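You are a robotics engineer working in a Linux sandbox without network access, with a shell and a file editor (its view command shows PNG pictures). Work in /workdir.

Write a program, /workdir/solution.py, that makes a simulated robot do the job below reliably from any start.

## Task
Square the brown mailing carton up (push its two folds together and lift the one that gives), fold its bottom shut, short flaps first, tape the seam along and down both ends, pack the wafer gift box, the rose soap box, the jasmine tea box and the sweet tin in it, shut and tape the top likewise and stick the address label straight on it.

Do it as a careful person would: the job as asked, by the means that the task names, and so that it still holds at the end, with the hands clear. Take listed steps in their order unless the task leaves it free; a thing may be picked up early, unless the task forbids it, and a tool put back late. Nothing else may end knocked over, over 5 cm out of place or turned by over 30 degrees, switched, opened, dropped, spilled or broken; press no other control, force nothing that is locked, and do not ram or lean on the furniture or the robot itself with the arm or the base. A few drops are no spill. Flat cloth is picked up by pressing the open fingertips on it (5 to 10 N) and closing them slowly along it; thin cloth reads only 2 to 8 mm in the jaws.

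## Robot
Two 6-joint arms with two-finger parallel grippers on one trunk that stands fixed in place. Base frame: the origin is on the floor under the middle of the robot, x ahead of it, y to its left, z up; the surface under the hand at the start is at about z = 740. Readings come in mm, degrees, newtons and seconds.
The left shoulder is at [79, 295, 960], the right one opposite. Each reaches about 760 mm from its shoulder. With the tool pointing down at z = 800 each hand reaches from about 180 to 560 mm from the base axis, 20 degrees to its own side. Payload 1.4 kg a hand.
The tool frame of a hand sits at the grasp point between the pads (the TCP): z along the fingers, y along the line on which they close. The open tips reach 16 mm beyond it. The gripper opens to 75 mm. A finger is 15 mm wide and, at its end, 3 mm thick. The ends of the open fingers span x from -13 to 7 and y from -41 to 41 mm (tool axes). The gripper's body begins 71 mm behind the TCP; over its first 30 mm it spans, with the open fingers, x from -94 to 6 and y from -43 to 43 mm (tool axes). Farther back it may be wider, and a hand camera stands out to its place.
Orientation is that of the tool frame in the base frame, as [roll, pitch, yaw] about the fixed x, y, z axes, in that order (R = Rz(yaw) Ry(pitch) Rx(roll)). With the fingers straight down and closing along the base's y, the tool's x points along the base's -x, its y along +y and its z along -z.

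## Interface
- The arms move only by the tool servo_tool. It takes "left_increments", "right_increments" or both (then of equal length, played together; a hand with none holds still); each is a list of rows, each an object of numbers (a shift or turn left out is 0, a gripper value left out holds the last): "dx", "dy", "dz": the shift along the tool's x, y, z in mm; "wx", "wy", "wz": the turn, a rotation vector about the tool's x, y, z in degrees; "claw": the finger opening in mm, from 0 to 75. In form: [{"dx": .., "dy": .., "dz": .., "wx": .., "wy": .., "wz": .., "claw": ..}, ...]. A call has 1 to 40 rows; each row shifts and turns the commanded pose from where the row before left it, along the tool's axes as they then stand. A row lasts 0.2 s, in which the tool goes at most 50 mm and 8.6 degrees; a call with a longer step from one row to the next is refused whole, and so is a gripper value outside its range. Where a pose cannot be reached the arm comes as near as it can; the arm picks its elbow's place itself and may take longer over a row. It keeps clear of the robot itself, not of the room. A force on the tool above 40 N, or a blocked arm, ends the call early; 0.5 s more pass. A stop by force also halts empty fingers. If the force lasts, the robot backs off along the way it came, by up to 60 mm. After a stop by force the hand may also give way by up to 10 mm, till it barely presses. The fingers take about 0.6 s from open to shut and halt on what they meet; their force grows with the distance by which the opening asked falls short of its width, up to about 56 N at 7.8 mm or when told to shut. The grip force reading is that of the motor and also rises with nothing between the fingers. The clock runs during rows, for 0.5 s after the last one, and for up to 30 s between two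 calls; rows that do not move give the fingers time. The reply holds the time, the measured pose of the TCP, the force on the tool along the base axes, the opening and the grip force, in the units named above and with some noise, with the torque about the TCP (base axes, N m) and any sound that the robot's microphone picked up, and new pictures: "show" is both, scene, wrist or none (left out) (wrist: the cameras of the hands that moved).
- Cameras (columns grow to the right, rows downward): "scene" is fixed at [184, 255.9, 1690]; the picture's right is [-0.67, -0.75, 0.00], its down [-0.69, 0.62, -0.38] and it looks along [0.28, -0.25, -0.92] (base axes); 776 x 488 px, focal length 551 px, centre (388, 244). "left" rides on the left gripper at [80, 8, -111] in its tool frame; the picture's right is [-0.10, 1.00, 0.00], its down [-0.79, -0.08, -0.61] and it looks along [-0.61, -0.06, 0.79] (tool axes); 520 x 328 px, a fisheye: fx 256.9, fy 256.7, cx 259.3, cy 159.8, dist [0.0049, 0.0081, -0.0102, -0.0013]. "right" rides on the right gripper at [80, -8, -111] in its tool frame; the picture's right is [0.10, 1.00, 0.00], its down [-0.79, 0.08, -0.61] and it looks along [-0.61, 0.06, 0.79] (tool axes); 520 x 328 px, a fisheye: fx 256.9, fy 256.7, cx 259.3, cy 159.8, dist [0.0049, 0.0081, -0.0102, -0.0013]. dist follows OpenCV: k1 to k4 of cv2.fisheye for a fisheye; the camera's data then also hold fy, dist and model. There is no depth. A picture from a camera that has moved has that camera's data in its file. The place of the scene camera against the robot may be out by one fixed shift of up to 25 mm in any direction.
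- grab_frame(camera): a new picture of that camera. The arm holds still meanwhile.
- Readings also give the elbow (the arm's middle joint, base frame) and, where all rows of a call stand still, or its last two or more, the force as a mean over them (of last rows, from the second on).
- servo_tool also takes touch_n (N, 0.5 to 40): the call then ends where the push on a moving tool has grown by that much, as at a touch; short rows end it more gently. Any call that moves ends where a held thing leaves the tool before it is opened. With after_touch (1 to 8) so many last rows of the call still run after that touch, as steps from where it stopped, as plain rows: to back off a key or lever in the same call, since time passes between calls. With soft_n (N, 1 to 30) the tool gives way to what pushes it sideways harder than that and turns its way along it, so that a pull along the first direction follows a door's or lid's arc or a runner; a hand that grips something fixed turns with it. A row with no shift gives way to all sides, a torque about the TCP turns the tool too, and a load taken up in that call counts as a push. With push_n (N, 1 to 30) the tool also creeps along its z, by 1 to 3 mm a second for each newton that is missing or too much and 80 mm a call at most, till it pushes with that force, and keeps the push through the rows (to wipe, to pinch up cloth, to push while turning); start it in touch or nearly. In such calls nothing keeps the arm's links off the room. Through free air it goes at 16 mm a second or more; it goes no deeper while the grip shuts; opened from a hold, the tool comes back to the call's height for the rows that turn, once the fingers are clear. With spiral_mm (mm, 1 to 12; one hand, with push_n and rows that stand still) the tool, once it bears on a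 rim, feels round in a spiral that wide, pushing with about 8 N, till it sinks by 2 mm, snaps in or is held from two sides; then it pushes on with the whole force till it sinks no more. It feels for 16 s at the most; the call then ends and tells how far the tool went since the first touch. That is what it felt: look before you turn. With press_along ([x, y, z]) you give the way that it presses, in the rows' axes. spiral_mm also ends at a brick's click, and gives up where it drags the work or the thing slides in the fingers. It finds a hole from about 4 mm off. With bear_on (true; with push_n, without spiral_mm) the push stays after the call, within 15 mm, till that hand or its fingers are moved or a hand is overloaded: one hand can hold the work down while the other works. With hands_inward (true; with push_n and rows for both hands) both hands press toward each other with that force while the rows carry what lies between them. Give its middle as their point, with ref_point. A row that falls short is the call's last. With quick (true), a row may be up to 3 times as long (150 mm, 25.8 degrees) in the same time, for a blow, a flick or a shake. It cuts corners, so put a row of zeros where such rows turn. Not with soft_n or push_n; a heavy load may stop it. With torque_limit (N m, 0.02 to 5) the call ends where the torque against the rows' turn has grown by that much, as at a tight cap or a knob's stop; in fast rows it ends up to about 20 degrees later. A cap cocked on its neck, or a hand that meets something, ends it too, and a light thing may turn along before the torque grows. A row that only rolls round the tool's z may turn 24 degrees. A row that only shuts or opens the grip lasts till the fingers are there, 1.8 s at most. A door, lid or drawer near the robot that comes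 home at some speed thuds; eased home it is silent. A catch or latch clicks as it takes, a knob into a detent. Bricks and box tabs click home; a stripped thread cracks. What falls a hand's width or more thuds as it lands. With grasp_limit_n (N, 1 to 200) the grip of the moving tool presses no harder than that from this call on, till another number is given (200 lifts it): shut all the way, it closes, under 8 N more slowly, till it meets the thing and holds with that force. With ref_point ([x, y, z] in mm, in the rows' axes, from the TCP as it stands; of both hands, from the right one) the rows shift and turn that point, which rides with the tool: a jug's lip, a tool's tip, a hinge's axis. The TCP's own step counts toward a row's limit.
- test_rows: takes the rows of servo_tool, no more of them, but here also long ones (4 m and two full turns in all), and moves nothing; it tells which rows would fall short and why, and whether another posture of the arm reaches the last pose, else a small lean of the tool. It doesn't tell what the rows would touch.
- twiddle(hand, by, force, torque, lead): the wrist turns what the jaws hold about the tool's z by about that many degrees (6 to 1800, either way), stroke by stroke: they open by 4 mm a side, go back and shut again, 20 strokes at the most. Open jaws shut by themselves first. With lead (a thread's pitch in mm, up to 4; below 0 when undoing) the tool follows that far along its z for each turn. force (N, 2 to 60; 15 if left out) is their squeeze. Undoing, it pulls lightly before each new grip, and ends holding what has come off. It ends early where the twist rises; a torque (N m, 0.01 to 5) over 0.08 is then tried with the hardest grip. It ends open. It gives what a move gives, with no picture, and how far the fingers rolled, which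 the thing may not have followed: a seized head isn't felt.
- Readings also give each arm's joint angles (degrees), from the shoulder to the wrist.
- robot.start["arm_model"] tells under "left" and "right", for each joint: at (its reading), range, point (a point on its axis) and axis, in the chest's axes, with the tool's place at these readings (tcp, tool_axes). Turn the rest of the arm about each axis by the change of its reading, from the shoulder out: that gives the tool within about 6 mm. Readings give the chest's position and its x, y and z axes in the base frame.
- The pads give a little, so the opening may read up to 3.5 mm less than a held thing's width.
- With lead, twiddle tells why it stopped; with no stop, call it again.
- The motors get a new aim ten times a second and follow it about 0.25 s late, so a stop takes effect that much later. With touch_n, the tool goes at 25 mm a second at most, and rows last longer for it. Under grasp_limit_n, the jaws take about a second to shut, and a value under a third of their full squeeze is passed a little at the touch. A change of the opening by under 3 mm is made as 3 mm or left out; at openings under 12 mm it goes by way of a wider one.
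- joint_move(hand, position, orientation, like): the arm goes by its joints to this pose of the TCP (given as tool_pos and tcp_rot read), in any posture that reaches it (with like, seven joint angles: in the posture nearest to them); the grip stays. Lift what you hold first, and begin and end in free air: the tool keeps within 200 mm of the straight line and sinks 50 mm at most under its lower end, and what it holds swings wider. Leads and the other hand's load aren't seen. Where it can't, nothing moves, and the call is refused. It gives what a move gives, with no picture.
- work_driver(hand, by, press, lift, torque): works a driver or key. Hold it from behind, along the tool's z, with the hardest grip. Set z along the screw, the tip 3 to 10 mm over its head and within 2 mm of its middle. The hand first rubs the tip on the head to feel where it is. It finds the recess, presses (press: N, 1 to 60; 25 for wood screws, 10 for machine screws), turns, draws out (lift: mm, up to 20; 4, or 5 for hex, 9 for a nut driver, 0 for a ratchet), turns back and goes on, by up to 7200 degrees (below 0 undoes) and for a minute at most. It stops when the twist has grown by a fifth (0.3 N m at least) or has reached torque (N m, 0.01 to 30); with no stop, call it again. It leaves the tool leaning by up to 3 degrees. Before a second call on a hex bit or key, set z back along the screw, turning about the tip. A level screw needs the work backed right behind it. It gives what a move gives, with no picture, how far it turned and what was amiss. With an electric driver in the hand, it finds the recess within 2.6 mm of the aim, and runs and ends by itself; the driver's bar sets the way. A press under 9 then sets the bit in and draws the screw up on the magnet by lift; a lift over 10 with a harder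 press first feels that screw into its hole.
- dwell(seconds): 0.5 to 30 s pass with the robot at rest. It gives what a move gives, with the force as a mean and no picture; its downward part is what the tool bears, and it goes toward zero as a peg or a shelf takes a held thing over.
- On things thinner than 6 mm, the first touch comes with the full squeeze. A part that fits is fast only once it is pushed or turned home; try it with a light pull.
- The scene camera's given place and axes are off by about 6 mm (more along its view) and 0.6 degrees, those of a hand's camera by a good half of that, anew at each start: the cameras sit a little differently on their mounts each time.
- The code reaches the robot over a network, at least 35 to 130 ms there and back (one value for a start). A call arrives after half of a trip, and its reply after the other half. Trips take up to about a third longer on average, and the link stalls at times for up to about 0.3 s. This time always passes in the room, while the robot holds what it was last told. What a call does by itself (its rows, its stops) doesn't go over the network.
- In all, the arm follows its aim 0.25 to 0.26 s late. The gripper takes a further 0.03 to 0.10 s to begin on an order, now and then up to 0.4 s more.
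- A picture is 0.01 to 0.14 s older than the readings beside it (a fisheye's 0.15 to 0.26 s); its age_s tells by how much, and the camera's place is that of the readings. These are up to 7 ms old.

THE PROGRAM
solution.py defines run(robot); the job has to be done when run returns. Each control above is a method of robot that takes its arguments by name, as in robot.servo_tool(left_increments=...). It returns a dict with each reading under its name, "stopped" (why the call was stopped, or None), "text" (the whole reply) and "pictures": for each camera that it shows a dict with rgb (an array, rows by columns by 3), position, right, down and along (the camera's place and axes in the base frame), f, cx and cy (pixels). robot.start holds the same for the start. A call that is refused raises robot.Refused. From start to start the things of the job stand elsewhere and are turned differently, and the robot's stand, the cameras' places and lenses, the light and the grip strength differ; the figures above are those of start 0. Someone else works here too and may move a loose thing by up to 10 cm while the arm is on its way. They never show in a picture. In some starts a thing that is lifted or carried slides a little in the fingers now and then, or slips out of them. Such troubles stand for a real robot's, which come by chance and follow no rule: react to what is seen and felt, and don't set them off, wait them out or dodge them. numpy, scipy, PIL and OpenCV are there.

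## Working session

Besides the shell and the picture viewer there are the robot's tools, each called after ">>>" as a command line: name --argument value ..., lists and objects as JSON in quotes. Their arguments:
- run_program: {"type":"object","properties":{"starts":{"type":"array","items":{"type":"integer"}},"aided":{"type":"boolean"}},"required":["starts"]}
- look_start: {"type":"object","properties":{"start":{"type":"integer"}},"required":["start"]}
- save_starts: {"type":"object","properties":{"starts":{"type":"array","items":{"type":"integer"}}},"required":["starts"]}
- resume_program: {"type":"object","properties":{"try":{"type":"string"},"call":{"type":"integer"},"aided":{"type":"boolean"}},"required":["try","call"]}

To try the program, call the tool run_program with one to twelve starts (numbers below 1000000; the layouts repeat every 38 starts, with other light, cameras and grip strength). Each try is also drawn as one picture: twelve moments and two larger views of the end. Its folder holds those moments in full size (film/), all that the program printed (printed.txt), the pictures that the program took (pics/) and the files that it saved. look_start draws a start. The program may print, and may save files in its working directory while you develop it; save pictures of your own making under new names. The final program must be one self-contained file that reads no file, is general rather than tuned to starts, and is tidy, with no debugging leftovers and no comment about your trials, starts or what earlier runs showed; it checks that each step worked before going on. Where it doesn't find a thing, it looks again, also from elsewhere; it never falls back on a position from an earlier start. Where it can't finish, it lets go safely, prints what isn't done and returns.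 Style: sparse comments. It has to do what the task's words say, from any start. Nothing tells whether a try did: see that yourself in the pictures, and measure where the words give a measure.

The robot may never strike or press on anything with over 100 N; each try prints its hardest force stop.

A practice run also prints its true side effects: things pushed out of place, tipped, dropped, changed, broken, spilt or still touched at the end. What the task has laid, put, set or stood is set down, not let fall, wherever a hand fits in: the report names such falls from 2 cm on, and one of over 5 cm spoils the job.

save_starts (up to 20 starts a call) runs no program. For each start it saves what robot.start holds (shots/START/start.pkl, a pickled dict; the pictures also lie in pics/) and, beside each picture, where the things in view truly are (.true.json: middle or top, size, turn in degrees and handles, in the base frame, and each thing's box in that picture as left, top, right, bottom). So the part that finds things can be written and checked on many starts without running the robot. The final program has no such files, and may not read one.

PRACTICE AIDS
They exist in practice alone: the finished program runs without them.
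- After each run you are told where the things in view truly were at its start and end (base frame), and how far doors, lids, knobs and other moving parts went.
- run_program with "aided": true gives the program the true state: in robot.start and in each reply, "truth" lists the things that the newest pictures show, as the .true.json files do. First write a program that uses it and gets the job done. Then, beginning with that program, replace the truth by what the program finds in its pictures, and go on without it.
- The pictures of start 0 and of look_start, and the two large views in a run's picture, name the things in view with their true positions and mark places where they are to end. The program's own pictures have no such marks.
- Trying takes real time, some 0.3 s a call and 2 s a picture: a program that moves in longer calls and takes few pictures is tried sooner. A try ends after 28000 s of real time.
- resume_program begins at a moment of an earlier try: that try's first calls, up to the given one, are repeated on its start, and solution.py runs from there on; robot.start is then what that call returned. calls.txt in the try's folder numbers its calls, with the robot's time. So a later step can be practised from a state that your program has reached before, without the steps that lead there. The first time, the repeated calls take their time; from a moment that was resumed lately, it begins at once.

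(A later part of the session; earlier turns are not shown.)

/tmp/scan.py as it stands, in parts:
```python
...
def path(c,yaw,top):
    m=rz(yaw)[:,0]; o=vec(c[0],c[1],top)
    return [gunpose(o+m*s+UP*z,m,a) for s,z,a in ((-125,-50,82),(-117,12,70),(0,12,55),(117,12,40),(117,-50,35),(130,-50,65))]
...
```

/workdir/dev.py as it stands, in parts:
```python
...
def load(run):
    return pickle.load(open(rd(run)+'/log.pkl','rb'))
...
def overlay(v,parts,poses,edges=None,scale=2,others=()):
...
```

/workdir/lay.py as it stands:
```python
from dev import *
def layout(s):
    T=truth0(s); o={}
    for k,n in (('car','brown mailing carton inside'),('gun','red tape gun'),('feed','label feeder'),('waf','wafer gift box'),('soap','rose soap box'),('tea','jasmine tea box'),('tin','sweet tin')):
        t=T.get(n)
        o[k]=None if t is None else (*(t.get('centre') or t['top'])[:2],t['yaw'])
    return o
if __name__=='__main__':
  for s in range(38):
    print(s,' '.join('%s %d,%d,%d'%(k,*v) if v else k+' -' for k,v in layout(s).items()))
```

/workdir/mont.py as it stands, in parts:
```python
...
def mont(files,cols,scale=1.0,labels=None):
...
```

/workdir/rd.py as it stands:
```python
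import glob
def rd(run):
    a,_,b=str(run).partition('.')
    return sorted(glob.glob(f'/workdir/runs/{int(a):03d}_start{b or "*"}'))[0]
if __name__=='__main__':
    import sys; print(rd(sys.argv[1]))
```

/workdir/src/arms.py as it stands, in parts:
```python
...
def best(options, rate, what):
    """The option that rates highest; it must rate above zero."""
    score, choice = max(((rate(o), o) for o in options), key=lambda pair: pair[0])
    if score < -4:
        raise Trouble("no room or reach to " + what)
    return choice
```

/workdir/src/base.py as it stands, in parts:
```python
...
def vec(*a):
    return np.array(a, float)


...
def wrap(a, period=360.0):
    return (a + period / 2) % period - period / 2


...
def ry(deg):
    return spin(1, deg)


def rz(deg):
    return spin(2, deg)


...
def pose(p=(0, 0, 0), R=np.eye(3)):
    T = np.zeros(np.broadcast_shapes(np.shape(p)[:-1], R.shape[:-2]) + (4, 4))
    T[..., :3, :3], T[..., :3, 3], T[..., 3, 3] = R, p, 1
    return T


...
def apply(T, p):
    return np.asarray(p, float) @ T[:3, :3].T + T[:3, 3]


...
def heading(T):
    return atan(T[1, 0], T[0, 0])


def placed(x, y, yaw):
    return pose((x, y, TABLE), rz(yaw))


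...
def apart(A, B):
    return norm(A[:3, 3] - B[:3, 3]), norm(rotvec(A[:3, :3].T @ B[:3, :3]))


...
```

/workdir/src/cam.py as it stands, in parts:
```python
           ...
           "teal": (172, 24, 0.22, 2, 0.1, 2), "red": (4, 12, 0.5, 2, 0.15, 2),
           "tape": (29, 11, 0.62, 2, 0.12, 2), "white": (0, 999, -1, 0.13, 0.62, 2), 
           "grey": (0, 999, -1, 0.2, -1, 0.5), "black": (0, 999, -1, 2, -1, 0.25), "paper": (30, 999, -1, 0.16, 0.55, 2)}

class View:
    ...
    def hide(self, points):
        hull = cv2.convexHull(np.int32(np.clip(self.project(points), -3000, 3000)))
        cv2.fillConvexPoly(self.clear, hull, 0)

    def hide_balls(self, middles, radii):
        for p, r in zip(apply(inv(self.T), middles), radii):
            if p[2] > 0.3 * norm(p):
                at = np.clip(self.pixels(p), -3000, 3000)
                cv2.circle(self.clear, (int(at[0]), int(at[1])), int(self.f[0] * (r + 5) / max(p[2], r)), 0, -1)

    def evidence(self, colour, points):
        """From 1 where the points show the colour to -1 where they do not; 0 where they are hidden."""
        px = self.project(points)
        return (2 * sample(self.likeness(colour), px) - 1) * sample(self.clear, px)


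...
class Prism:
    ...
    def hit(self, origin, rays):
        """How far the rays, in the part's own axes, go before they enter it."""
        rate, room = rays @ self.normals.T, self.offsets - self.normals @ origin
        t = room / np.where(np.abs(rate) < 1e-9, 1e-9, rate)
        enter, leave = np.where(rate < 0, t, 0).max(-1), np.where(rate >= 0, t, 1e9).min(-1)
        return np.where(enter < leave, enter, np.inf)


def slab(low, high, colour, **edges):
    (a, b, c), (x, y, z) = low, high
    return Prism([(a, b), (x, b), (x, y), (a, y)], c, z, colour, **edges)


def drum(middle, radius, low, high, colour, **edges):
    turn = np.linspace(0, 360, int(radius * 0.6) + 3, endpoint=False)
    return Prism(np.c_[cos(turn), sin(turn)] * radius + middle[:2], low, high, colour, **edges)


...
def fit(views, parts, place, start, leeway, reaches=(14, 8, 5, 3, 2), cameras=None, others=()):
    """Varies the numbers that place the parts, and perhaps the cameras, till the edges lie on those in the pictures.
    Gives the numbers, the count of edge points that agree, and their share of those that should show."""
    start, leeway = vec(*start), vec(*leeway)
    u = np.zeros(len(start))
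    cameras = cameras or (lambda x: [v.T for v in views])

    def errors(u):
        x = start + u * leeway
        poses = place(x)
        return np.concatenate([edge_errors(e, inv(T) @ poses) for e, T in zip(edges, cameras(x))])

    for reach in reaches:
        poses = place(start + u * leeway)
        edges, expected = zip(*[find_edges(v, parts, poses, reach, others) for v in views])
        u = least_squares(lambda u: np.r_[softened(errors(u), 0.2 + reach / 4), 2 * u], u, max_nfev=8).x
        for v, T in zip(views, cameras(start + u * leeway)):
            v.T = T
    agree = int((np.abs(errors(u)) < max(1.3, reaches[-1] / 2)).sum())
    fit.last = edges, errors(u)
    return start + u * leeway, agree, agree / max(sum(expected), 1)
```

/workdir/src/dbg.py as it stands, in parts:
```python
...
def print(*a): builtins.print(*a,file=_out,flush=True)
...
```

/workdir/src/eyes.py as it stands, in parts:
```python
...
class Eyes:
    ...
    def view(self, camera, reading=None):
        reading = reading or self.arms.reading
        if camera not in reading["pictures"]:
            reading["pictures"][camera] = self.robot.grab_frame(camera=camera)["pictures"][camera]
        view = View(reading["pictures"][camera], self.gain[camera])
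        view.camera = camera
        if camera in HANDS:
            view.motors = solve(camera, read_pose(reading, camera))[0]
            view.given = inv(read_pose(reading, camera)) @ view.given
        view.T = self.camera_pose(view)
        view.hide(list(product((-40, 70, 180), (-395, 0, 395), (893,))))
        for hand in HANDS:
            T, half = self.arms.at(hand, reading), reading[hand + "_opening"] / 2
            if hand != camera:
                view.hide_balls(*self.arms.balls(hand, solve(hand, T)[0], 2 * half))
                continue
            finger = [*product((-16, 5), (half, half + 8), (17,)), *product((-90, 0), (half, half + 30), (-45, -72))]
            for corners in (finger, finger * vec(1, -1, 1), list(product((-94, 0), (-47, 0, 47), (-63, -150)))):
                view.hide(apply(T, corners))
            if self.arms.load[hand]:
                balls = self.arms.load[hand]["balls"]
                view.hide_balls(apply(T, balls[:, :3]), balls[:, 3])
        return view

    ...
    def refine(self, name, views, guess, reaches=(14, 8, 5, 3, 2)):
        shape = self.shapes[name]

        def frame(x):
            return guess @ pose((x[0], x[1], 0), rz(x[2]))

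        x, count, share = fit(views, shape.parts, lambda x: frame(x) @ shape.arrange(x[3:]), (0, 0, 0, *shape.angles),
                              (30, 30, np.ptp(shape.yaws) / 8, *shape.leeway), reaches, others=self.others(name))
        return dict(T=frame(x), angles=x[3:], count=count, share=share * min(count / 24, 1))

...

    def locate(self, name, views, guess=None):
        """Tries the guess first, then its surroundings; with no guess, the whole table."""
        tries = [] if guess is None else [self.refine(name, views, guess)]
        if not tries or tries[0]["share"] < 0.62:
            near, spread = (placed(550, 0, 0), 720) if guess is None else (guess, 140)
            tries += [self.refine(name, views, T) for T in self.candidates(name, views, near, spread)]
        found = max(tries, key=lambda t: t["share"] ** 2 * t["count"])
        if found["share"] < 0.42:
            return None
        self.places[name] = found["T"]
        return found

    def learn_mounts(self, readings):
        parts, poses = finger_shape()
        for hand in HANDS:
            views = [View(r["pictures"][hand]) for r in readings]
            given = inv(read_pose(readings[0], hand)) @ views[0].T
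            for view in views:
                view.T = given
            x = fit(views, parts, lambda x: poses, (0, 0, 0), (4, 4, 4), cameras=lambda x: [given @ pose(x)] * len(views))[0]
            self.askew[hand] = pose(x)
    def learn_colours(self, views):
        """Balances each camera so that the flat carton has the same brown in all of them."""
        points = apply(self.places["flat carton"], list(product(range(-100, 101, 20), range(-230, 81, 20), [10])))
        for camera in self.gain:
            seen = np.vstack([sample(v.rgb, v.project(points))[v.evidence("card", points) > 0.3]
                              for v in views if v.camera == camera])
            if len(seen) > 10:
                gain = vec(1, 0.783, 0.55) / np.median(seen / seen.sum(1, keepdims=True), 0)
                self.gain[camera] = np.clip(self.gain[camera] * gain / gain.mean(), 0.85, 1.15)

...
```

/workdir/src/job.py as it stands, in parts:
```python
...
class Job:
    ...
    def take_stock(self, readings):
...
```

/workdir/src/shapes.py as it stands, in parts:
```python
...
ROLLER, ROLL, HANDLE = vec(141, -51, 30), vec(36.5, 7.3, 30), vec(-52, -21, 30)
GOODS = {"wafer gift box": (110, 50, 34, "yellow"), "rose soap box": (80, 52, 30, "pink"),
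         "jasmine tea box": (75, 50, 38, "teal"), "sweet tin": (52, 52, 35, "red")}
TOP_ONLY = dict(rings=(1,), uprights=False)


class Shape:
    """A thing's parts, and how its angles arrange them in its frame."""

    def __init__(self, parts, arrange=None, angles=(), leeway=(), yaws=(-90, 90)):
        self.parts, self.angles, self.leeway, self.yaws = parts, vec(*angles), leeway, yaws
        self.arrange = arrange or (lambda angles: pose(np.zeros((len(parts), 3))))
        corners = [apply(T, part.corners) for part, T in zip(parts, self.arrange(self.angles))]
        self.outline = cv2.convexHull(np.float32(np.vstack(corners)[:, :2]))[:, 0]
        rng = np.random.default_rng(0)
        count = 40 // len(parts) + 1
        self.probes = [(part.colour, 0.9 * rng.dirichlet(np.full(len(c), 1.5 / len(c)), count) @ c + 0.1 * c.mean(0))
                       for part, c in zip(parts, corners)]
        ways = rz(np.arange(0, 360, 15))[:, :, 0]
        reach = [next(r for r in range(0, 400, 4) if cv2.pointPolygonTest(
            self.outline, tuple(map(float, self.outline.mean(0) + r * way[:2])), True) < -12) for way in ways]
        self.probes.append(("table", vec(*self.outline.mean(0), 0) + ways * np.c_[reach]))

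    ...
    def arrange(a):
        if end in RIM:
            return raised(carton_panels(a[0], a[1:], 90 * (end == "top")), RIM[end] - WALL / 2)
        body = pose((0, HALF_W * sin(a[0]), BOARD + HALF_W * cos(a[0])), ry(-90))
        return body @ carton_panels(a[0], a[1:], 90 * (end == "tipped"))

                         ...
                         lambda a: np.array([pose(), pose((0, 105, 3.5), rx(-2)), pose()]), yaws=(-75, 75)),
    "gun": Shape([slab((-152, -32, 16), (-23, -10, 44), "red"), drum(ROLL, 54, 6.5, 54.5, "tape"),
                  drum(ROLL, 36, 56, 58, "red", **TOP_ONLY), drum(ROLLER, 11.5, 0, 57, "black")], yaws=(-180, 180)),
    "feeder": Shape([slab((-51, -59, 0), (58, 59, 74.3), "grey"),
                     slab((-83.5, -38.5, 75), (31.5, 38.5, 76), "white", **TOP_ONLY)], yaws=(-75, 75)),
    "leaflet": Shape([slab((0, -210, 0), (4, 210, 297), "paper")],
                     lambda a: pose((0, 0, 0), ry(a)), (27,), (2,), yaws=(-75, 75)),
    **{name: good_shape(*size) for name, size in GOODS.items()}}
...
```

```bash
cd /workdir
cat > ts.py <<'EOF'
from dev import *
import time
class Fake:
    def __init__(s,L): s.start=L[0]
def truth(L):
    T={t['name']:t for r in L if r for t in r.get('truth') or []}
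    def P(n,d=0): t=T[n]; return placed(*(t.get('centre') or t['top'])[:2],t['yaw']+d)
    o={n:P(n) for n in GOODS if n in T}
    o['flat carton']=P('brown mailing carton inside',90)@pose((45,0,0))
    for n,k,d in(('gun','red tape gun',0),('feeder','label feeder',90),('leaflet','carton leaflet',90)):
        if k in T:o[n]=P(k,d)
    return o
def stock(run):
    L=load(run); j=Job(Fake(L)); j.arms.reading=L[4]; t=time.process_time()
    j.take_stock(L[1:5]); tr=truth(L[:5])
    print(run,'%.1fs'%(time.process_time()-t),*['%s %s'%(h[0],j.arms.flaws[h][1]) for h in HANDS])
    print('   ',*['%s %s %.1f;'%(n[:5],(j.eyes.places[n]-T)[:2,3],wrap(heading(j.eyes.places[n])-heading(T),180)*(n!='sweet tin')) if n in j.eyes.places else n+' MISSING;' for n,T in tr.items()],[n for n in j.eyes.places if n not in tr])
    return j,L
def show(j,L,views,name='a',scale=1,cols=3):
    e=j.eyes; names=list(e.places); parts=[p for n in names for p in e.shapes[n].parts]
    poses=np.vstack([e.places[n]@e.shapes[n].arrange(e.shapes[n].angles) for n in names])
    ims=[cv2.resize(overlay(v,parts,poses,None,1),(520,328)) for v in views]
    cv2.imwrite(f'v/{name}.png',mont(ims,cols,scale))
if __name__=='__main__':
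    for r in sys.argv[1:]:
        j,L=stock(r)
        show(j,L,[j.eyes.view('scene',L[4])]+[j.eyes.view(h,r) for r in L[1:5] for h in HANDS],scale=.9)
EOF
cat mont.py; python3 ts.py 47.6
```

```text
import sys,cv2,numpy as np
def mont(files,cols,scale=1.0,labels=None):
    ims=[cv2.imread(f) if isinstance(f,str) else f for f in files]
    h=max(i.shape[0] for i in ims); w=max(i.shape[1] for i in ims)
    out=[]
    for k,i in enumerate(ims):
        c=np.zeros((h,w,3),np.uint8); c[:i.shape[0],:i.shape[1]]=i
        c=cv2.resize(c,None,fx=scale,fy=scale,interpolation=cv2.INTER_AREA if scale<1 else cv2.INTER_CUBIC)
        if labels: cv2.putText(c,str(labels[k]),(4,16),0,0.5,(0,255,255),1)
        out.append(c)
    while len(out)%cols: out.append(np.zeros_like(out[0]))
    return np.vstack([np.hstack(out[i:i+cols]) for i in range(0,len(out),cols)])
if __name__=='__main__':
    o,cols,scale=sys.argv[1],int(sys.argv[2]),float(sys.argv[3])
    fs=sys.argv[4:]
    cv2.imwrite(o,mont(fs,cols,scale,[f.split('/')[-1][:-4] if 'shots' not in f else f.split('/')[1] for f in fs]))
share 0.8980010251153254
47.6 39.7s l [-0.1  0.2  0.1  0.6  0.3  3.2] r [ 0.3  0.3 -1.   5.2  0.  -4. ]
    wafer [ 1.1 -2. ] -0.7; rose  [-0.8 -4.4] -0.4; jasmi [-0.  -3.8] -1.0; sweet [-0.2 -5. ] -0.0; flat  [-0.8 -4.1] -0.5; gun [-2.8 -3.2] -0.1; feede [ 0.7 -1.2] -0.2; []
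```

View /workdir/v/a.png

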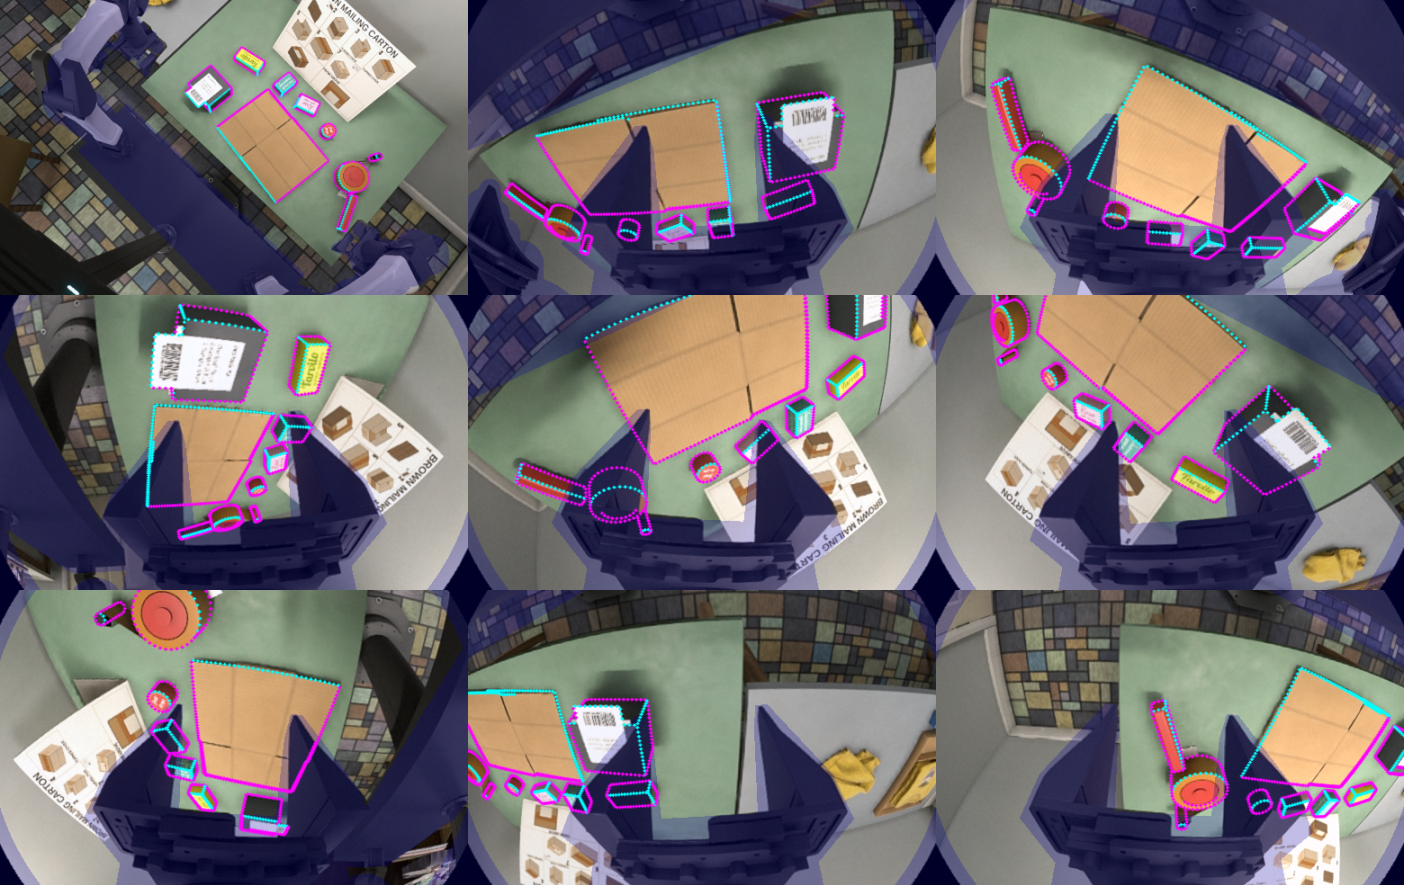

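```bash
cd /workdir && export OMP_NUM_THREADS=1 OPENBLAS_NUM_THREADS=1 && (python3 ts.py 47.35 47.18 47.0 47.11 > /tmp/a.txt 2>&1 & python3 ts.py 47.27 47.20 47.3 > /tmp/b.txt 2>&1; wait; cat /tmp/a.txt /tmp/b.txt)
```

```text
share 0.9198866563626996
47.35 34.4s l [ 0.4  0.4  1.4  1.1  0.7 -3. ] r [-0.2  0.4  0.4 -0.3 -0.7 -0.9]
    wafer [ 1.3 -2.6] -0.1; rose  [ 1.2 -3.8] 0.3; jasmi [ 1.  -3.1] 0.9; sweet [ 1.  -4.2] 0.0; flat  [ 1.  -5.4] -0.5; gun [ 0.3 -2.9] -0.8; feede [ 1.5 -1.8] -0.5; []
share 0.9226174314417595
47.18 35.7s l [ 0.2 -0.3  0.5  0.6  0.3  1.9] r [ 0.   0.2  0.1  1.1  0.7 -2.5]
    wafer [2.7 0.1] -0.8; rose  [ 0.7 -3.2] 0.2; jasmi [ 2.5 -1.9] -0.1; sweet [ 0.1 -4.3] 0.0; flat  [-0.  -2.9] -0.8; gun [-0.8 -2.1] -0.3; feede [2.2 0.9] -0.9; []
share 0.9171488690163072
47.0 36.5s l [ 0.2  0.3  0.5  1.  -0.5  0.9] r [-0.2  0.1  0.2  3.8 -2.6  1. ]
    wafer [0.8 5.3] 0.3; rose  [2.3 3.2] 0.4; jasmi [2.  4.5] 0.1; sweet [2.2 4.1] -0.0; flat  [1.  1.2] -0.0; gun [2.9 4. ] 0.1; feede [0.3 4.1] 0.0; []
share 0.9086887835703001
47.11 35.0s l [ 0.2 -0.1 -0.4  1.8 -0.3 -1.6] r [-0.  -0.4 -0.3 -2.6  0.1  0.1]
    wafer [4.6 3.1] 0.4; rose  [4.4 1.8] -0.5; jasmi [5.6 1.9] 0.2; sweet [4.1 0.9] 0.0; flat  [3.3 2.9] -0.7; gun [2.5 3.1] -0.7; feeder MISSING; []
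share 0.8348183687457162
47.27 36.0s l [ 0.3  0.6  0.7 -3.  -0.1  0.7] r [-0.4 -1.  -1.   5.4 -0.4 -1.3]
    wafer [6.  3.8] -0.2; rose  [4.3 1. ] -0.5; jasmi [4.2 1.9] -0.9; sweet [3.9 0. ] 0.0; flat  [3.2 0.9] -0.7; gun [0.8 4.3] -0.7; feede [4.4 6.1] -0.6; ['leaflet']
share 0.9169639961076873
47.20 35.5s l [ 0.1 -0.1 -0.2  0.4  0.4  3.9] r [ 0.2 -0.8 -1.6  4.   0.6  3.2]
    wafer [ 3.  -2.3] -0.4; rose  [ 3.8 -2.2] -1.2; jasmi [ 2.8 -3.1] -0.1; sweet [ 3.4 -3.3] -0.0; flat  [ 0.8 -4.2] -0.2; gun [ 2.2 -1.5] -1.0; feede [ 3.1 -1. ] 0.1; leaflet MISSING; []
share 0.9237903225806452
47.3 36.0s l [ 0.5  0.3 -0.1  0.1  1.8  1.7] r [-0.  -0.2 -1.1  1.8  0.7  0.2]
    wafer [4.1 0. ] -0.6; rose  [ 3.9 -2.4] -1.3; jasmi [ 3.  -0.9] -0.3; sweet [ 2.7 -1.4] 0.0; flat  [ 0.2 -1.1] -1.0; gun [ 35.1 475.3] -80.0; feeder MISSING; leaflet MISSING; []
```

```bash
cd /workdir && export OMP_NUM_THREADS=1 OPENBLAS_NUM_THREADS=1 && cat > /tmp/p.py <<'EOF'
import sys; sys.path.insert(0,'/workdir')
from ts import *
import cProfile,pstats
pr=cProfile.Profile(); pr.enable(); j,L=stock('47.3'); pr.disable()
pstats.Stats(pr).sort_stats('cumtime').print_stats(14)
show(j,L,[j.eyes.view('scene',L[4])]+[j.eyes.view(h,r) for r in L[1:5] for h in HANDS],scale=.8)
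EOF
python3 /tmp/p.py | cut -c1-130
```

```text
share 0.9237903225806452
47.3 41.6s l [ 0.5  0.3 -0.1  0.1  1.8  1.7] r [-0.  -0.2 -1.1  1.8  0.7  0.2]
    wafer [4.1 0. ] -0.6; rose  [ 3.9 -2.4] -1.3; jasmi [ 3.  -0.9] -0.3; sweet [ 2.7 -1.4] 0.0; flat  [ 0.2 -1.1] -1.0; gun [ 35.
         26629235 function calls (26627456 primitive calls) in 40.684 seconds

   Ordered by: cumulative time
   List reduced from 484 to 14 due to restriction <14>

   ncalls  tottime  percall  cumtime  percall filename:lineno(function)
        1    0.000    0.000   40.684   40.684 /workdir/ts.py:13(stock)
        1    0.005    0.005   40.676   40.676 src/job.py:31(take_stock)
        9    0.000    0.000   27.062    3.007 src/eyes.py:74(locate)
       45    0.012    0.000   20.065    0.446 src/cam.py:185(fit)
      763    0.019    0.000   20.056    0.026 {built-in method builtins.sum}
        8    0.008    0.001   19.818    2.477 src/eyes.py:56(candidates)
      348    4.940    0.014   19.559    0.056 src/eyes.py:65(<genexpr>)
    10120    0.035    0.000   15.853    0.002 src/cam.py:200(<lambda>)
    10210    0.222    0.000   15.653    0.002 src/cam.py:192(errors)
```

View /workdir/v/a.png

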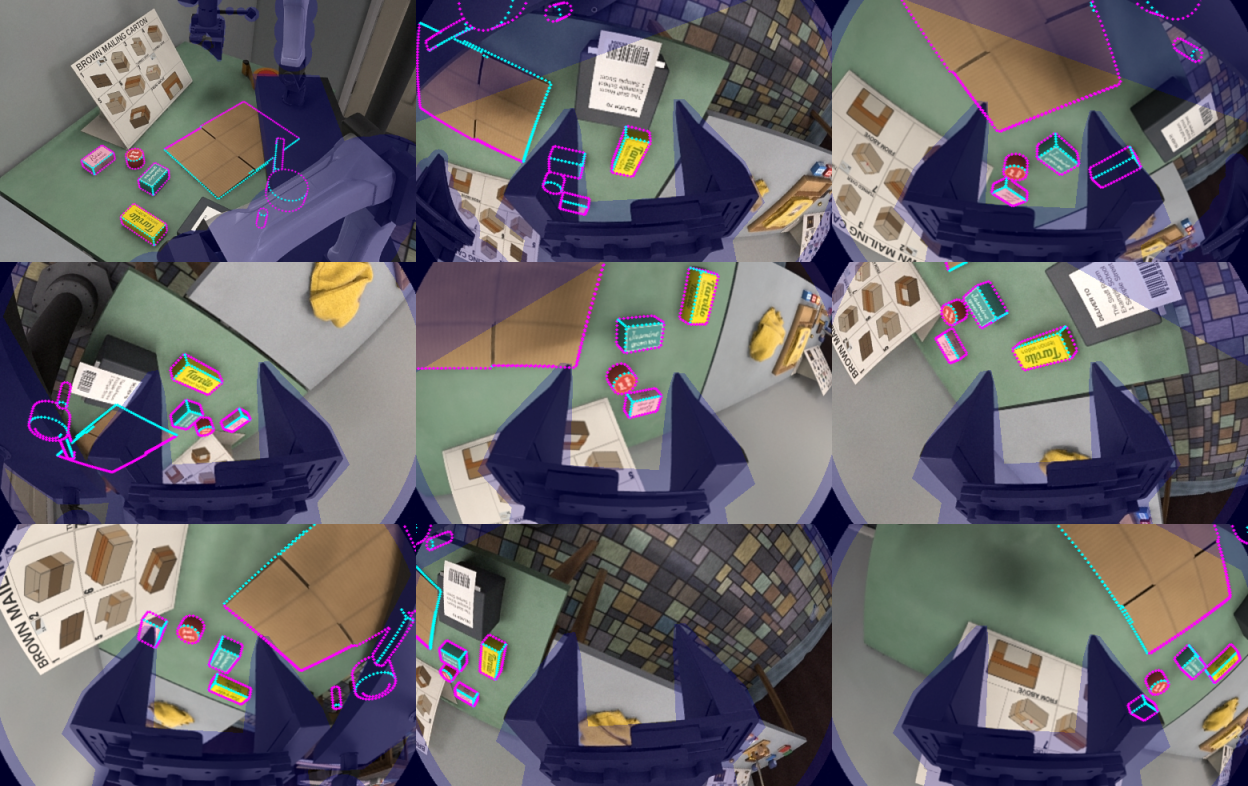

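```bash
cd /workdir && python3 lay.py | cut -c1-170; python3 - <<'EOF'
from dev import *
L=load('47.20')
for t in L[4]['truth']:
    if 'leaflet' in t['name'] or 'label' in t['name']: print(t)
EOF
```

```text
0 car 342,15,-107 gun 500,-383,11 feed 402,352,-86 waf 612,263,159 soap 601,-78,-165 tea 581,135,31 tin 616,22,54
1 car 339,-12,-111 gun - feed 378,193,-104 waf 701,30,104 soap 573,-183,32 tea 590,-70,-159 tin 511,-354,105
2 car 317,15,-87 gun - feed 305,269,-87 waf 474,210,-13 soap 538,-20,-85 tea 597,94,45 tin 561,-122,-114
3 car 270,-129,-137 gun - feed - waf 483,93,-33 soap 651,-125,-125 tea 475,-54,59 tin 542,-131,173
4 car 406,90,-99 gun - feed 361,327,-71 waf 492,330,-74 soap 676,389,-162 tea 601,262,-59 tin 631,-37,40
5 car 391,121,-81 gun 514,-275,19 feed 351,373,-81 waf 289,255,-162 soap 657,-80,24 tea 636,124,-113 tin 696,37,-152
6 car 413,38,-99 gun 514,-357,20 feed 433,266,-96 waf 629,241,99 soap 648,-42,106 tea 652,75,-7 tin 621,-165,-126
7 car 350,-40,-98 gun 395,-455,-5 feed 398,178,-119 waf 737,199,-147 soap 740,75,64 tea 661,4,-11 tin 584,-119,-170
8 car 303,75,-102 gun 347,-395,-12 feed 398,275,-82 waf 562,222,35 soap 528,-236,-178 tea 536,-5,-138 tin 594,-145,17
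9 car 350,-167,-104 gun 367,-520,-2 feed 447,182,-76 waf 592,66,60 soap 573,-224,109 tea 608,-101,-169 tin 551,-351,140
10 car 381,-10,-93 gun - feed 394,263,-128 waf 601,211,-128 soap 645,-67,85 tea 635,29,-165 tin 622,-186,152
11 car 349,62,-64 gun 472,-353,17 feed 373,286,-82 waf 513,354,68 soap 645,24,-120 tea 642,232,45 tin 660,-108,121
12 car 451,-125,-112 gun - feed - waf 704,218,-153 soap 712,-156,-164 tea 675,2,-38 tin 678,-277,11
13 car 325,-46,-109 gun 385,-443,11 feed 328,253,-79 waf 586,162,-172 soap 567,-90,81 tea 594,47,83 tin 542,-308,81
14 car 392,16,-103 gun 588,-256,6 feed 317,365,-72 waf 444,327,-89 soap 619,59,72 tea 620,340,113 tin 690,-77,-126
15 car 458,135,-88 gun 636,-282,6 feed 416,363,-59 waf 673,319,-169 soap 696,52,82 tea 728,166,-26 tin 636,-153,18
16 car 355,-46,-84 gun - feed 310,262,-92 waf 482,168,-56 soap 600,-61,13 tea 589,115,99 tin 617,-152,-59
17 car 424,89,-96 gun - feed 489,321,-69 waf 664,377,11 soap 687,110,113 tea 692,289,36 tin 735,-140,-115
18 car 407,-44,-88 gun 537,-476,2 feed 468,239,-100 waf 659,250,-124 soap 683,-125,46 tea 709,78,-91 tin 655,-288,108
19 car 328,-29,-78 gun - feed 414,236,-82 waf 557,242,-109 soap 641,-75,91 tea 625,68,-172 tin 599,-232,71
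20 car 305,-183,-118 gun 209,-505,-23 feed - waf 519,-77,-130 soap 691,-105,-166 tea 529,-284,-142 tin 565,-192,-130
21 car 381,-73,-105 gun 399,-432,-12 feed - waf 717,167,140 soap 582,66,-78 tea 706,-41,-23 tin 567,-321,-175
22 car 335,41,-83 gun - feed 304,294,-83 waf 538,355,114 soap 593,25,-87 tea 552,198,-15 tin 600,-132,80
23 car 391,-3,-111 gun 411,-486,-16 feed 411,185,-108 waf 543,246,68 soap 632,39,-44 tea 609,-133,93 tin 549,-298,152
24 car 387,-66,-80 gun - feed 309,282,-88 waf 622,361,139 soap 607,-6,-51 tea 347,155,176 tin 642,-119,-24
25 car 394,-95,-123 gun - feed - waf 598,23,-15 soap 592,-191,45 tea 683,-58,56 tin 504,-378,-121
26 car 316,-77,-83 gun 405,-392,6 feed 435,191,-114 waf 621,178,175 soap 608,27,64 tea 553,-94,23 tin 562,-182,-16
27 car 349,-114,-87 gun - feed 368,263,-98 waf 608,229,62 soap 608,-177,175 tea 591,-55,-50 tin 630,-274,178
28 car 380,-43,-68 gun - feed 436,210,-119 waf 622,267,-132 soap 683,138,150 tea 668,-55,-39 tin 642,-299,-174
29 car 415,-40,-95 gun 434,-455,5 feed - waf 689,221,-36 soap 647,-58,-37 tea 654,109,-11 tin 629,-300,24
30 car 374,-74,-133 gun - feed - waf 546,292,41 soap 596,-92,-92 tea 591,151,49 tin 556,-269,33
31 car 356,81,-106 gun 513,-307,16 feed 330,349,-87 waf 450,381,105 soap 589,109,166 tea 638,371,-160 tin 616,-54,107
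32 car 350,62,-90 gun 431,-402,-4 feed 379,294,-86 waf 616,277,-63 soap 606,22,-172 tea 590,-148,50 tin 579,-304,-100
33 car 459,-30,-100 gun 449,-446,0 feed 502,221,-100 waf 750,189,110 soap 678,-165,23 tea 728,-65,-146 tin 681,-258,57
34 car 304,60,-90 gun 507,-339,-9 feed 301,285,-67 waf 521,312,-89 soap 611,-18,-41 tea 679,271,24 tin 568,-200,-70
35 car 383,0,-94 gun 411,-414,6 feed 403,254,-94 waf 528,251,78 soap 658,-63,145 tea 656,37,-59 tin 623,-199,97
36 car 358,-43,-90 gun - feed 348,214,-85 waf 541,242,-94 soap 638,15,160 tea 642,120,136 tin 616,-143,-77
37 car 303,30,-82 gun - feed 268,282,-82 waf 563,56,-9 soap 596,-41,-91 tea 523,253,118 tin 610,-156,28
{'name': 'address label', 'centre': [423.0, 86.0, 815.0], 'size': [76.0, 114.0, 0.0], 'yaw': -153.0, 'tilt': 0, 'foot_top_z': [814.0, 816.0], 'call': 4}
{'name': 'carton leaflet', 'centre': [588.0, -506.0, 873.0], 'size': [420.0, 193.0, 265.0], 'yaw': -121.0, 'tilt': 0, 'foot_top_z': [740.0, 1005.0], 'call': 4}
```

```bash
cd /workdir && export OMP_NUM_THREADS=1 OPENBLAS_NUM_THREADS=1 && python3 - <<'EOF'
import re
def sub(f,a,b):
    s=open(f).read(); assert s.count(a)==1,(f,a,s.count(a)); open(f,'w').write(s.replace(a,b))
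open('ed.py','w').write('''def sub(f,a,b):
    f='/workdir/src/'+f+'.py'; s=open(f).read(); assert s.count(a)==1,(f,a,s.count(a)); open(f,'w').write(s.replace(a,b))
def swap(f,name,new):
    """replace the def/class called name"""
    import re
    f='/workdir/src/'+f+'.py'; L=open(f).read().split('\\n')
    I=[i for i,l in enumerate(L) if re.match(r' {0,4}(def|class) %s\\\\b'%name,l)]; assert len(I)==1,(name,I); i=I[0]
    ind=len(L[i])-len(L[i].lstrip()); k=i+1
    while k<len(L) and (not L[k].strip() or len(L[k])-len(L[k].lstrip())>ind): k+=1
    while not L[k-1].strip(): k-=1
    L[i:k]=new.strip('\\n').split('\\n') if new else []; open(f,'w').write('\\n'.join(L))
''')
from ed import *
sub('cam','''    def hide_balls(''','''    def hide_part(self, part):
        rays = self.rays(np.indices((self.w // 4, self.h // 4)).T * 4 + 1.5) @ self.T[:3, :3].T
        self.clear *= cv2.resize(np.float32(np.isinf(part.hit(self.T[:3, 3], rays))), (self.w, self.h))

    def hide_balls(''')
sub('eyes','view.hide(list(product((-40, 70, 180), (-395, 0, 395), (893,))))','view.hide_part(SHELF)')
sub('shapes','TOP_ONLY = dict(rings=(1,), uprights=False)','TOP_ONLY = dict(rings=(1,), uprights=False)\nSHELF = slab((-55, -395, 872), (180, 395, 897), "grey")')
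swap('eyes','candidates','''
    def colour_score(self, name, views, poses, thinning=1):
        return sum(view.evidence(colour, points[::thinning] @ poses[:, :3, :3].transpose(0, 2, 1) + poses[:, None, :3, 3]).sum(1)
                   for view in views for colour, points in self.shapes[name].probes)

    def candidates(self, name, views, near, spread):
        """The poses at which the thing's colours fit the pictures best."""
        shape = self.shapes[name]
        step = max(7, np.ptp(shape.outline, axis=0).min() / 12)
        colour, points = shape.probes[0]
        middle = points.mean(0) * (1, 1, 0)
        grid = np.mgrid[-spread:spread:step, -spread:spread:step, 0:1].reshape(3, -1).T + apply(near, middle)
        grid = grid[(grid[:, 0] > 0) & (grid[:, 0] < 1100)]
        ring = np.c_[np.eye(2)[[0, 1, 0, 1]] * np.c_[[1, 1, -1, -1]] * 1.6 * step, np.full(4, points[:, 2].mean())]
        score = sum(view.evidence(colour, grid[:, None] + ring).sum(1) for view in views)
        yaws = np.arange(*shape.yaws, 12) + heading(near) * (name == "carton")
        poses = (pose(grid[np.argsort(-score)[:shape.doubt], None], rz(yaws)) @ pose(-middle)).reshape(-1, 4, 4)
        for thinning, keep in ((6, 1200), (1, 300)):
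            poses = poses[np.argsort(-self.colour_score(name, views, poses, thinning))[:keep]]
        picked = []
        for T in poses:
            if len(picked) < 4 and all(np.any(np.greater(apart(T, P), (3 * step, 30))) for P in picked):
                picked.append(T)
        return picked
''')
swap('eyes','locate','''
    def locate(self, name, views, guess=None):
        """Tries the guess first, then its surroundings; with no guess, the whole table."""
        def starts():
            if guess is not None:
                yield guess
            yield from self.candidates(name, views, *((placed(550, 0, 0), 720) if guess is None else (guess, 140)))

        tries = []
        for T in starts():
            tries.append(self.refine(name, views, T))
            if tries[-1]["share"] > 0.7:
                break
        found = max(tries, key=lambda t: t["share"] ** 2 * t["count"])
        print('  ',name,[(t['count'],round(t['share'],2),int(t['colour'])) for t in tries])
        if found["share"] < 0.42:
            return None
        self.places[name] = found["T"]
        return found
''')
sub('eyes','''        return dict(T=frame(x), angles=x[3:], count=count, share=share * min(count / 24, 1))''','''        colour = self.colour_score(name, views, frame(x)[None])[0]
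        return dict(T=frame(x), angles=x[3:], count=count, colour=colour, share=share * np.clip(min(count / 24, colour / 15), 0, 1))''')
sub('eyes','''                gain = vec(1, 0.783, 0.55) / np.median(seen / seen.sum(1, keepdims=True), 0)
                self.gain[camera] = np.clip(self.gain[camera] * gain / gain.mean(), 0.85, 1.15)''','''                gain = self.gain[camera] * vec(0.72, 0.564, 0.396) / np.median(seen, 0)
                self.gain[camera] = np.clip(gain / gain.mean(), 0.85, 1.15) * np.clip(gain.mean(), 0.8, 1.8)''')
sub('shapes','''angles=(), leeway=(), yaws=(-90, 90)):
        self.parts, self.angles, self.leeway, self.yaws = parts, vec(*angles), leeway, yaws''','''angles=(), leeway=(), yaws=(-90, 90), doubt=400):
        self.parts, self.angles, self.leeway, self.yaws, self.doubt = parts, vec(*angles), leeway, yaws, doubt''')
sub('shapes','''    "gun": Shape([slab((-152, -32, 16), (-23, -10, 44), "red"), drum(ROLL, 54, 6.5, 54.5, "tape"),
                  drum(ROLL, 36, 56, 58, "red", **TOP_ONLY), drum(ROLLER, 11.5, 0, 57, "black")], yaws=(-180, 180)),
    "feeder": Shape([slab((-51, -59, 0), (58, 59, 74.3), "grey"),
                     slab((-83.5, -38.5, 75), (31.5, 38.5, 76), "white", **TOP_ONLY)], yaws=(-75, 75)),''','''    "gun": Shape([drum(ROLL, 36, 56, 58, "red", **TOP_ONLY), slab((-152, -32, 16), (-23, -10, 44), "red"),
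                  drum(ROLL, 54, 6.5, 54.5, "tape"), drum(ROLLER, 11.5, 0, 57, "black")], yaws=(-180, 180)),
    "feeder": Shape([slab((-83.5, -38.5, 75), (31.5, 38.5, 76), "white", **TOP_ONLY),
                     slab((-51, -59, 0), (58, 59, 74.3), "grey")], doubt=3000),''')
sub('shapes','''lambda a: pose((0, 0, 0), ry(a)), (27,), (2,), yaws=(-75, 75)),''','''lambda a: pose((-96, 0, 2), ry(a)), (27,), (2,), yaws=(-75, 75), doubt=3000),''')
sub('cam','max_nfev=8','max_nfev=4')
sub('cam','"white": (0, 999, -1, 0.13, 0.62, 2), \n','"white": (0, 999, -1, 0.15, 0.52, 2),\n')
EOF
(python3 ts.py 47.11 47.27 > /tmp/a.txt 2>&1 & python3 ts.py 47.20 47.3 > /tmp/b.txt 2>&1; wait; cat /tmp/a.txt /tmp/b.txt)
```

```text
share 0.898671609514983
47.11 35.1s l [ 0.2 -0.1 -0.4  1.8 -0.3 -1.6] r [-0.1 -0.4 -0.4 -2.5  0.1  0.1]
    wafer [4.6 3.2] 0.4; rose  [4.5 1.8] -0.5; jasmi [5.6 1.9] 0.1; sweet [4.2 1. ] 0.0; flat  [3.3 2.9] -0.6; gun [2.6 3.2] -0.7; feeder MISSING; []
share 0.8374550359712231
47.27 36.5s l [ 0.3  0.5  0.6 -2.8 -0.1  0.8] r [-0.4 -1.  -1.3  5.7 -0.4 -1.4]
    wafer [5.8 3.7] -0.2; rose  [4.1 0.9] -0.5; jasmi [4.  1.8] -1.0; sweet [3.8 0. ] 0.0; flat  [2.9 0.6] -0.6; gun [0.8 4.2] -0.7; feede [4.4 6.1] -0.6; ['leaflet']
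share 0.9098360655737705
47.20 35.2s l [ 0.2 -0.2 -0.3  0.6  0.4  4. ] r [ 0.1 -0.9 -2.1  4.6  0.7  3. ]
    wafer [ 2.5 -2. ] -0.4; rose  [ 3.  -1.7] -1.2; jasmi [ 2.1 -2.4] -0.1; sweet [ 2.6 -2.8] -0.0; flat  [ 0.2 -3.4] -0.2; gun [ 1.9 -0.3] -1.1; feede [ 2.8 -0.9] 0.0; leaflet MISSING; []
share 0.9241106719367589
47.3 35.5s l [ 0.6  0.2 -0.2  0.3  1.9  1.8] r [-0.  -0.2 -1.1  1.9  0.7  0.2]
    wafer [4.2 0. ] -0.6; rose  [ 3.7 -2.3] -1.3; jasmi [ 3.  -0.8] -0.4; sweet [ 2.6 -1.2] 0.0; flat  [ 0.1 -0.7] -1.0; gun [-3.8  5.5] -8.1; feeder MISSING; leaflet MISSING; []Traceback (most recent call last):
  File "<stdin>", line 24, in <module>
  File "/workdir/ed.py", line 7, in swap
    I=[i for i,l in enumerate(L) if re.match(r' {0,4}(def|class) %s\\b'%name,l)]; assert len(I)==1,(name,I); i=I[0]
                                                                                         ^^^^^^^^^
AssertionError: ('candidates', [])
```

```bash
cd /workdir && export OMP_NUM_THREADS=1 OPENBLAS_NUM_THREADS=1 && sed -i 's/%s\\\\b/%s\\b/' ed.py && cat > /tmp/e.py <<'EOF'
import sys; sys.path.insert(0,'/workdir')
from ed import *
swap('eyes','candidates','''
    def colour_score(self, name, views, poses, thinning=1):
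        return sum(view.evidence(colour, points[::thinning] @ poses[:, :3, :3].transpose(0, 2, 1) + poses[:, None, :3, 3]).sum(1)
                   for view in views for colour, points in self.shapes[name].probes)

    def candidates(self, name, views, near, spread):
        """The poses at which the thing's colours fit the pictures best."""
        shape = self.shapes[name]
        step = max(7, np.ptp(shape.outline, axis=0).min() / 12)
        colour, points = shape.probes[0]
        middle = points.mean(0) * (1, 1, 0)
        grid = np.mgrid[-spread:spread:step, -spread:spread:step, 0:1].reshape(3, -1).T + apply(near, middle)
        grid = grid[(grid[:, 0] > 0) & (grid[:, 0] < 1100)]
        ring = rz(vec(0, 90, 180, 270)) @ vec(1.6 * step, 0, points[:, 2].mean())
        score = sum(view.evidence(colour, grid[:, None] + ring).sum(1) for view in views)
        yaws = np.arange(*shape.yaws, 12) + heading(near) * (name == "carton")
        poses = (pose(grid[np.argsort(-score)[:shape.doubt], None], rz(yaws)) @ pose(-middle)).reshape(-1, 4, 4)
        for thinning, keep in ((6, 1200), (1, 300)):
            poses = poses[np.argsort(-self.colour_score(name, views, poses, thinning))[:keep]]
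        picked = []
        for T in poses:
            if len(picked) < 4 and all(np.any(np.greater(apart(T, P), (3 * step, 30))) for P in picked):
                picked.append(T)
        return picked
''')
swap('eyes','locate','''
    def locate(self, name, views, guess=None):
        """Tries the guess first, then its surroundings; with no guess, the whole table."""
        def starts():
            if guess is not None:
                yield guess
            yield from self.candidates(name, views, *((placed(550, 0, 0), 720) if guess is None else (guess, 140)))

        tries = []
        for T in starts():
            tries.append(self.refine(name, views, T))
            if tries[-1]["share"] > 0.7:
                break
        found = max(tries, key=lambda t: t["share"] ** 2 * t["count"])
        print('  ',name,[(t['count'],round(float(t['share']),2),int(t['colour'])) for t in tries])
        if found["share"] < 0.42:
            return None
        self.places[name] = found["T"]
        return found
''')
sub('eyes','''        return dict(T=frame(x), angles=x[3:], count=count, share=share * min(count / 24, 1))''','''        colour = self.colour_score(name, views, frame(x)[None])[0]
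        return dict(T=frame(x), angles=x[3:], count=count, colour=colour, share=share * np.clip(min(count / 24, colour / 15), 0, 1))''')
sub('eyes','''                gain = vec(1, 0.783, 0.55) / np.median(seen / seen.sum(1, keepdims=True), 0)
                self.gain[camera] = np.clip(self.gain[camera] * gain / gain.mean(), 0.85, 1.15)''','''                gain = self.gain[camera] * vec(0.72, 0.564, 0.396) / np.median(seen, 0)
                self.gain[camera] = np.clip(gain / gain.mean(), 0.85, 1.15) * np.clip(gain.mean(), 0.8, 1.8)''')
sub('shapes','''angles=(), leeway=(), yaws=(-90, 90)):
        self.parts, self.angles, self.leeway, self.yaws = parts, vec(*angles), leeway, yaws''','''angles=(), leeway=(), yaws=(-90, 90), doubt=400):
        self.parts, self.angles, self.leeway, self.yaws, self.doubt = parts, vec(*angles), leeway, yaws, doubt''')
sub('shapes','''    "gun": Shape([slab((-152, -32, 16), (-23, -10, 44), "red"), drum(ROLL, 54, 6.5, 54.5, "tape"),
                  drum(ROLL, 36, 56, 58, "red", **TOP_ONLY), drum(ROLLER, 11.5, 0, 57, "black")], yaws=(-180, 180)),
    "feeder": Shape([slab((-51, -59, 0), (58, 59, 74.3), "grey"),
                     slab((-83.5, -38.5, 75), (31.5, 38.5, 76), "white", **TOP_ONLY)], yaws=(-75, 75)),''','''    "gun": Shape([drum(ROLL, 36, 56, 58, "red", **TOP_ONLY), slab((-152, -32, 16), (-23, -10, 44), "red"),
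                  drum(ROLL, 54, 6.5, 54.5, "tape"), drum(ROLLER, 11.5, 0, 57, "black")], yaws=(-180, 180)),
    "feeder": Shape([slab((-83.5, -38.5, 75), (31.5, 38.5, 76), "white", **TOP_ONLY),
                     slab((-51, -59, 0), (58, 59, 74.3), "grey")], doubt=3000),''')
sub('shapes','''lambda a: pose((0, 0, 0), ry(a)), (27,), (2,), yaws=(-75, 75)),''','''lambda a: pose((-96, 0, 2), ry(a)), (27,), (2,), yaws=(-75, 75), doubt=3000),''')
sub('cam','max_nfev=8','max_nfev=4')
sub('cam','"white": (0, 999, -1, 0.13, 0.62, 2), \n','"white": (0, 999, -1, 0.15, 0.52, 2),\n')
EOF
python3 /tmp/e.py && (python3 ts.py 47.11 47.27 > /tmp/a.txt 2>&1 & python3 ts.py 47.20 47.3 > /tmp/b.txt 2>&1; wait; cat /tmp/a.txt /tmp/b.txt)
```

```text
   flat carton [(179, 0.9, 62)]
   flat carton [(1141, 0.9, 344)]
   gun [(386, 0.64, 125), (7, 0.07, 13), (7, 0.07, 12), (383, 0.64, 125)]
   feeder [(460, 0.9, 124)]
   leaflet [(36, 0.06, 158), (50, 0.07, 138), (56, 0.09, 149), (46, 0.08, 126)]
   wafer gift box [(268, 0.96, 212)]
   rose soap box [(432, 0.94, 410)]
   jasmine tea box [(323, 0.89, 305)]
   sweet tin [(212, 0.93, 283)]
share 0.9119394921663966
47.11 10.2s l [ 0.1  0.  -0.9  2.2 -0.3 -1.9] r [-0.  -0.2 -0.4 -2.5  0.1  0.2]
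    wafer [4.3 3.2] 0.4; rose  [4.2 1.9] -0.5; jasmi [5.2 1.9] 0.2; sweet [4. 1.] 0.0; flat  [3.1 2.7] -0.6; gun [2.5 3.1] -0.7; feede [3.8 3. ] -0.1; []
   flat carton [(170, 0.86, 66)]
   flat carton [(1024, 0.88, 396)]
   gun [(480, 0.78, 99)]
   feeder [(365, 0.72, 148)]
   leaflet [(30, 0.04, 171), (31, 0.04, 159), (38, 0.06, 165), (89, 0.12, 99)]
   wafer gift box [(362, 0.87, 300)]
   rose soap box [(316, 0.89, 325)]
   jasmine tea box [(359, 0.9, 390)]
   sweet tin [(175, 0.92, 218)]
share 0.9275087909115499
47.27 10.3s l [ 0.3  0.5  0.6 -2.8 -0.1  0.8] r [-0.3 -0.9 -1.   5.4 -0.3 -1.5]
    wafer [4.7 3.5] -0.2; rose  [3.1 1.1] -0.5; jasmi [3.1 1.8] -1.0; sweet [2.6 0.3] -0.0; flat  [2.2 0.8] -0.6; gun [0.2 4.3] -0.5; feede [3.8 5.9] -0.6; []
   flat carton [(122, 0.75, 59)]
   flat carton [(821, 0.86, 327)]
   gun [(7, 0.07, 12), (15, 0.0, -4), (4, 0.04, 10), (7, 0.05, 10)]
   feeder [(631, 0.89, 207)]
   leaflet [(29, 0.03, 151), (39, 0.05, 148), (86, 0.11, 136), (18, 0.02, 145)]
   wafer gift box [(449, 0.94, 264)]
   rose soap box [(266, 0.9, 268)]
   jasmine tea box [(227, 0.87, 254)]
   sweet tin [(196, 0.9, 216)]
share 0.9265555933356001
47.20 9.8s l [ 0.1 -0.2 -0.3  0.6  0.4  3.9] r [ 0.1 -0.9 -1.8  4.3  0.7  3.1]
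    wafer [ 2.2 -2.1] -0.4; rose  [ 2.7 -1.8] -1.3; jasmi [ 1.9 -2.5] -0.1; sweet [ 2.4 -2.9] -0.0; flat  [ 0.  -3.3] -0.2; gun MISSING; feede [ 2.6 -0.9] 0.0; leaflet MISSING; []
   flat carton [(107, 0.92, 48)]
   flat carton [(687, 0.84, 300)]
   gun [(28, 0.55, 11), (29, 0.45, 9), (3, 0.02, 11), (3, 0.0, 0)]
   feeder [(305, 0.68, 76), (73, 0.18, 101), (99, 0.25, 96), (304, 0.68, 77)]
   leaflet [(41, 0.05, 144), (28, 0.04, 133), (20, 0.02, 127), (35, 0.05, 126)]
   wafer gift box [(316, 0.64, 357), (326, 0.64, 358), (320, 0.65, 357), (346, 0.67, 358)]
   rose soap box [(276, 0.76, 280)]
   jasmine tea box [(342, 0.78, 380)]
   sweet tin [(182, 0.72, 288)]
share 0.9271255060728745
47.3 10.7s l [0.6 0.1 0.  0.  1.9 1.8] r [-0.1 -0.3 -1.4  2.2  0.7  0.1]
    wafer [ 4.6 -0.1] -0.6; rose  [ 4.5 -2.8] -1.4; jasmi [ 3.5 -0.9] -0.4; sweet [ 3.1 -1.4] 0.0; flat  [ 0.7 -0.6] -1.1; gun [-4.8  2.4] -2.1; feede [4.6 0.8] -0.3; leaflet MISSING; []
```

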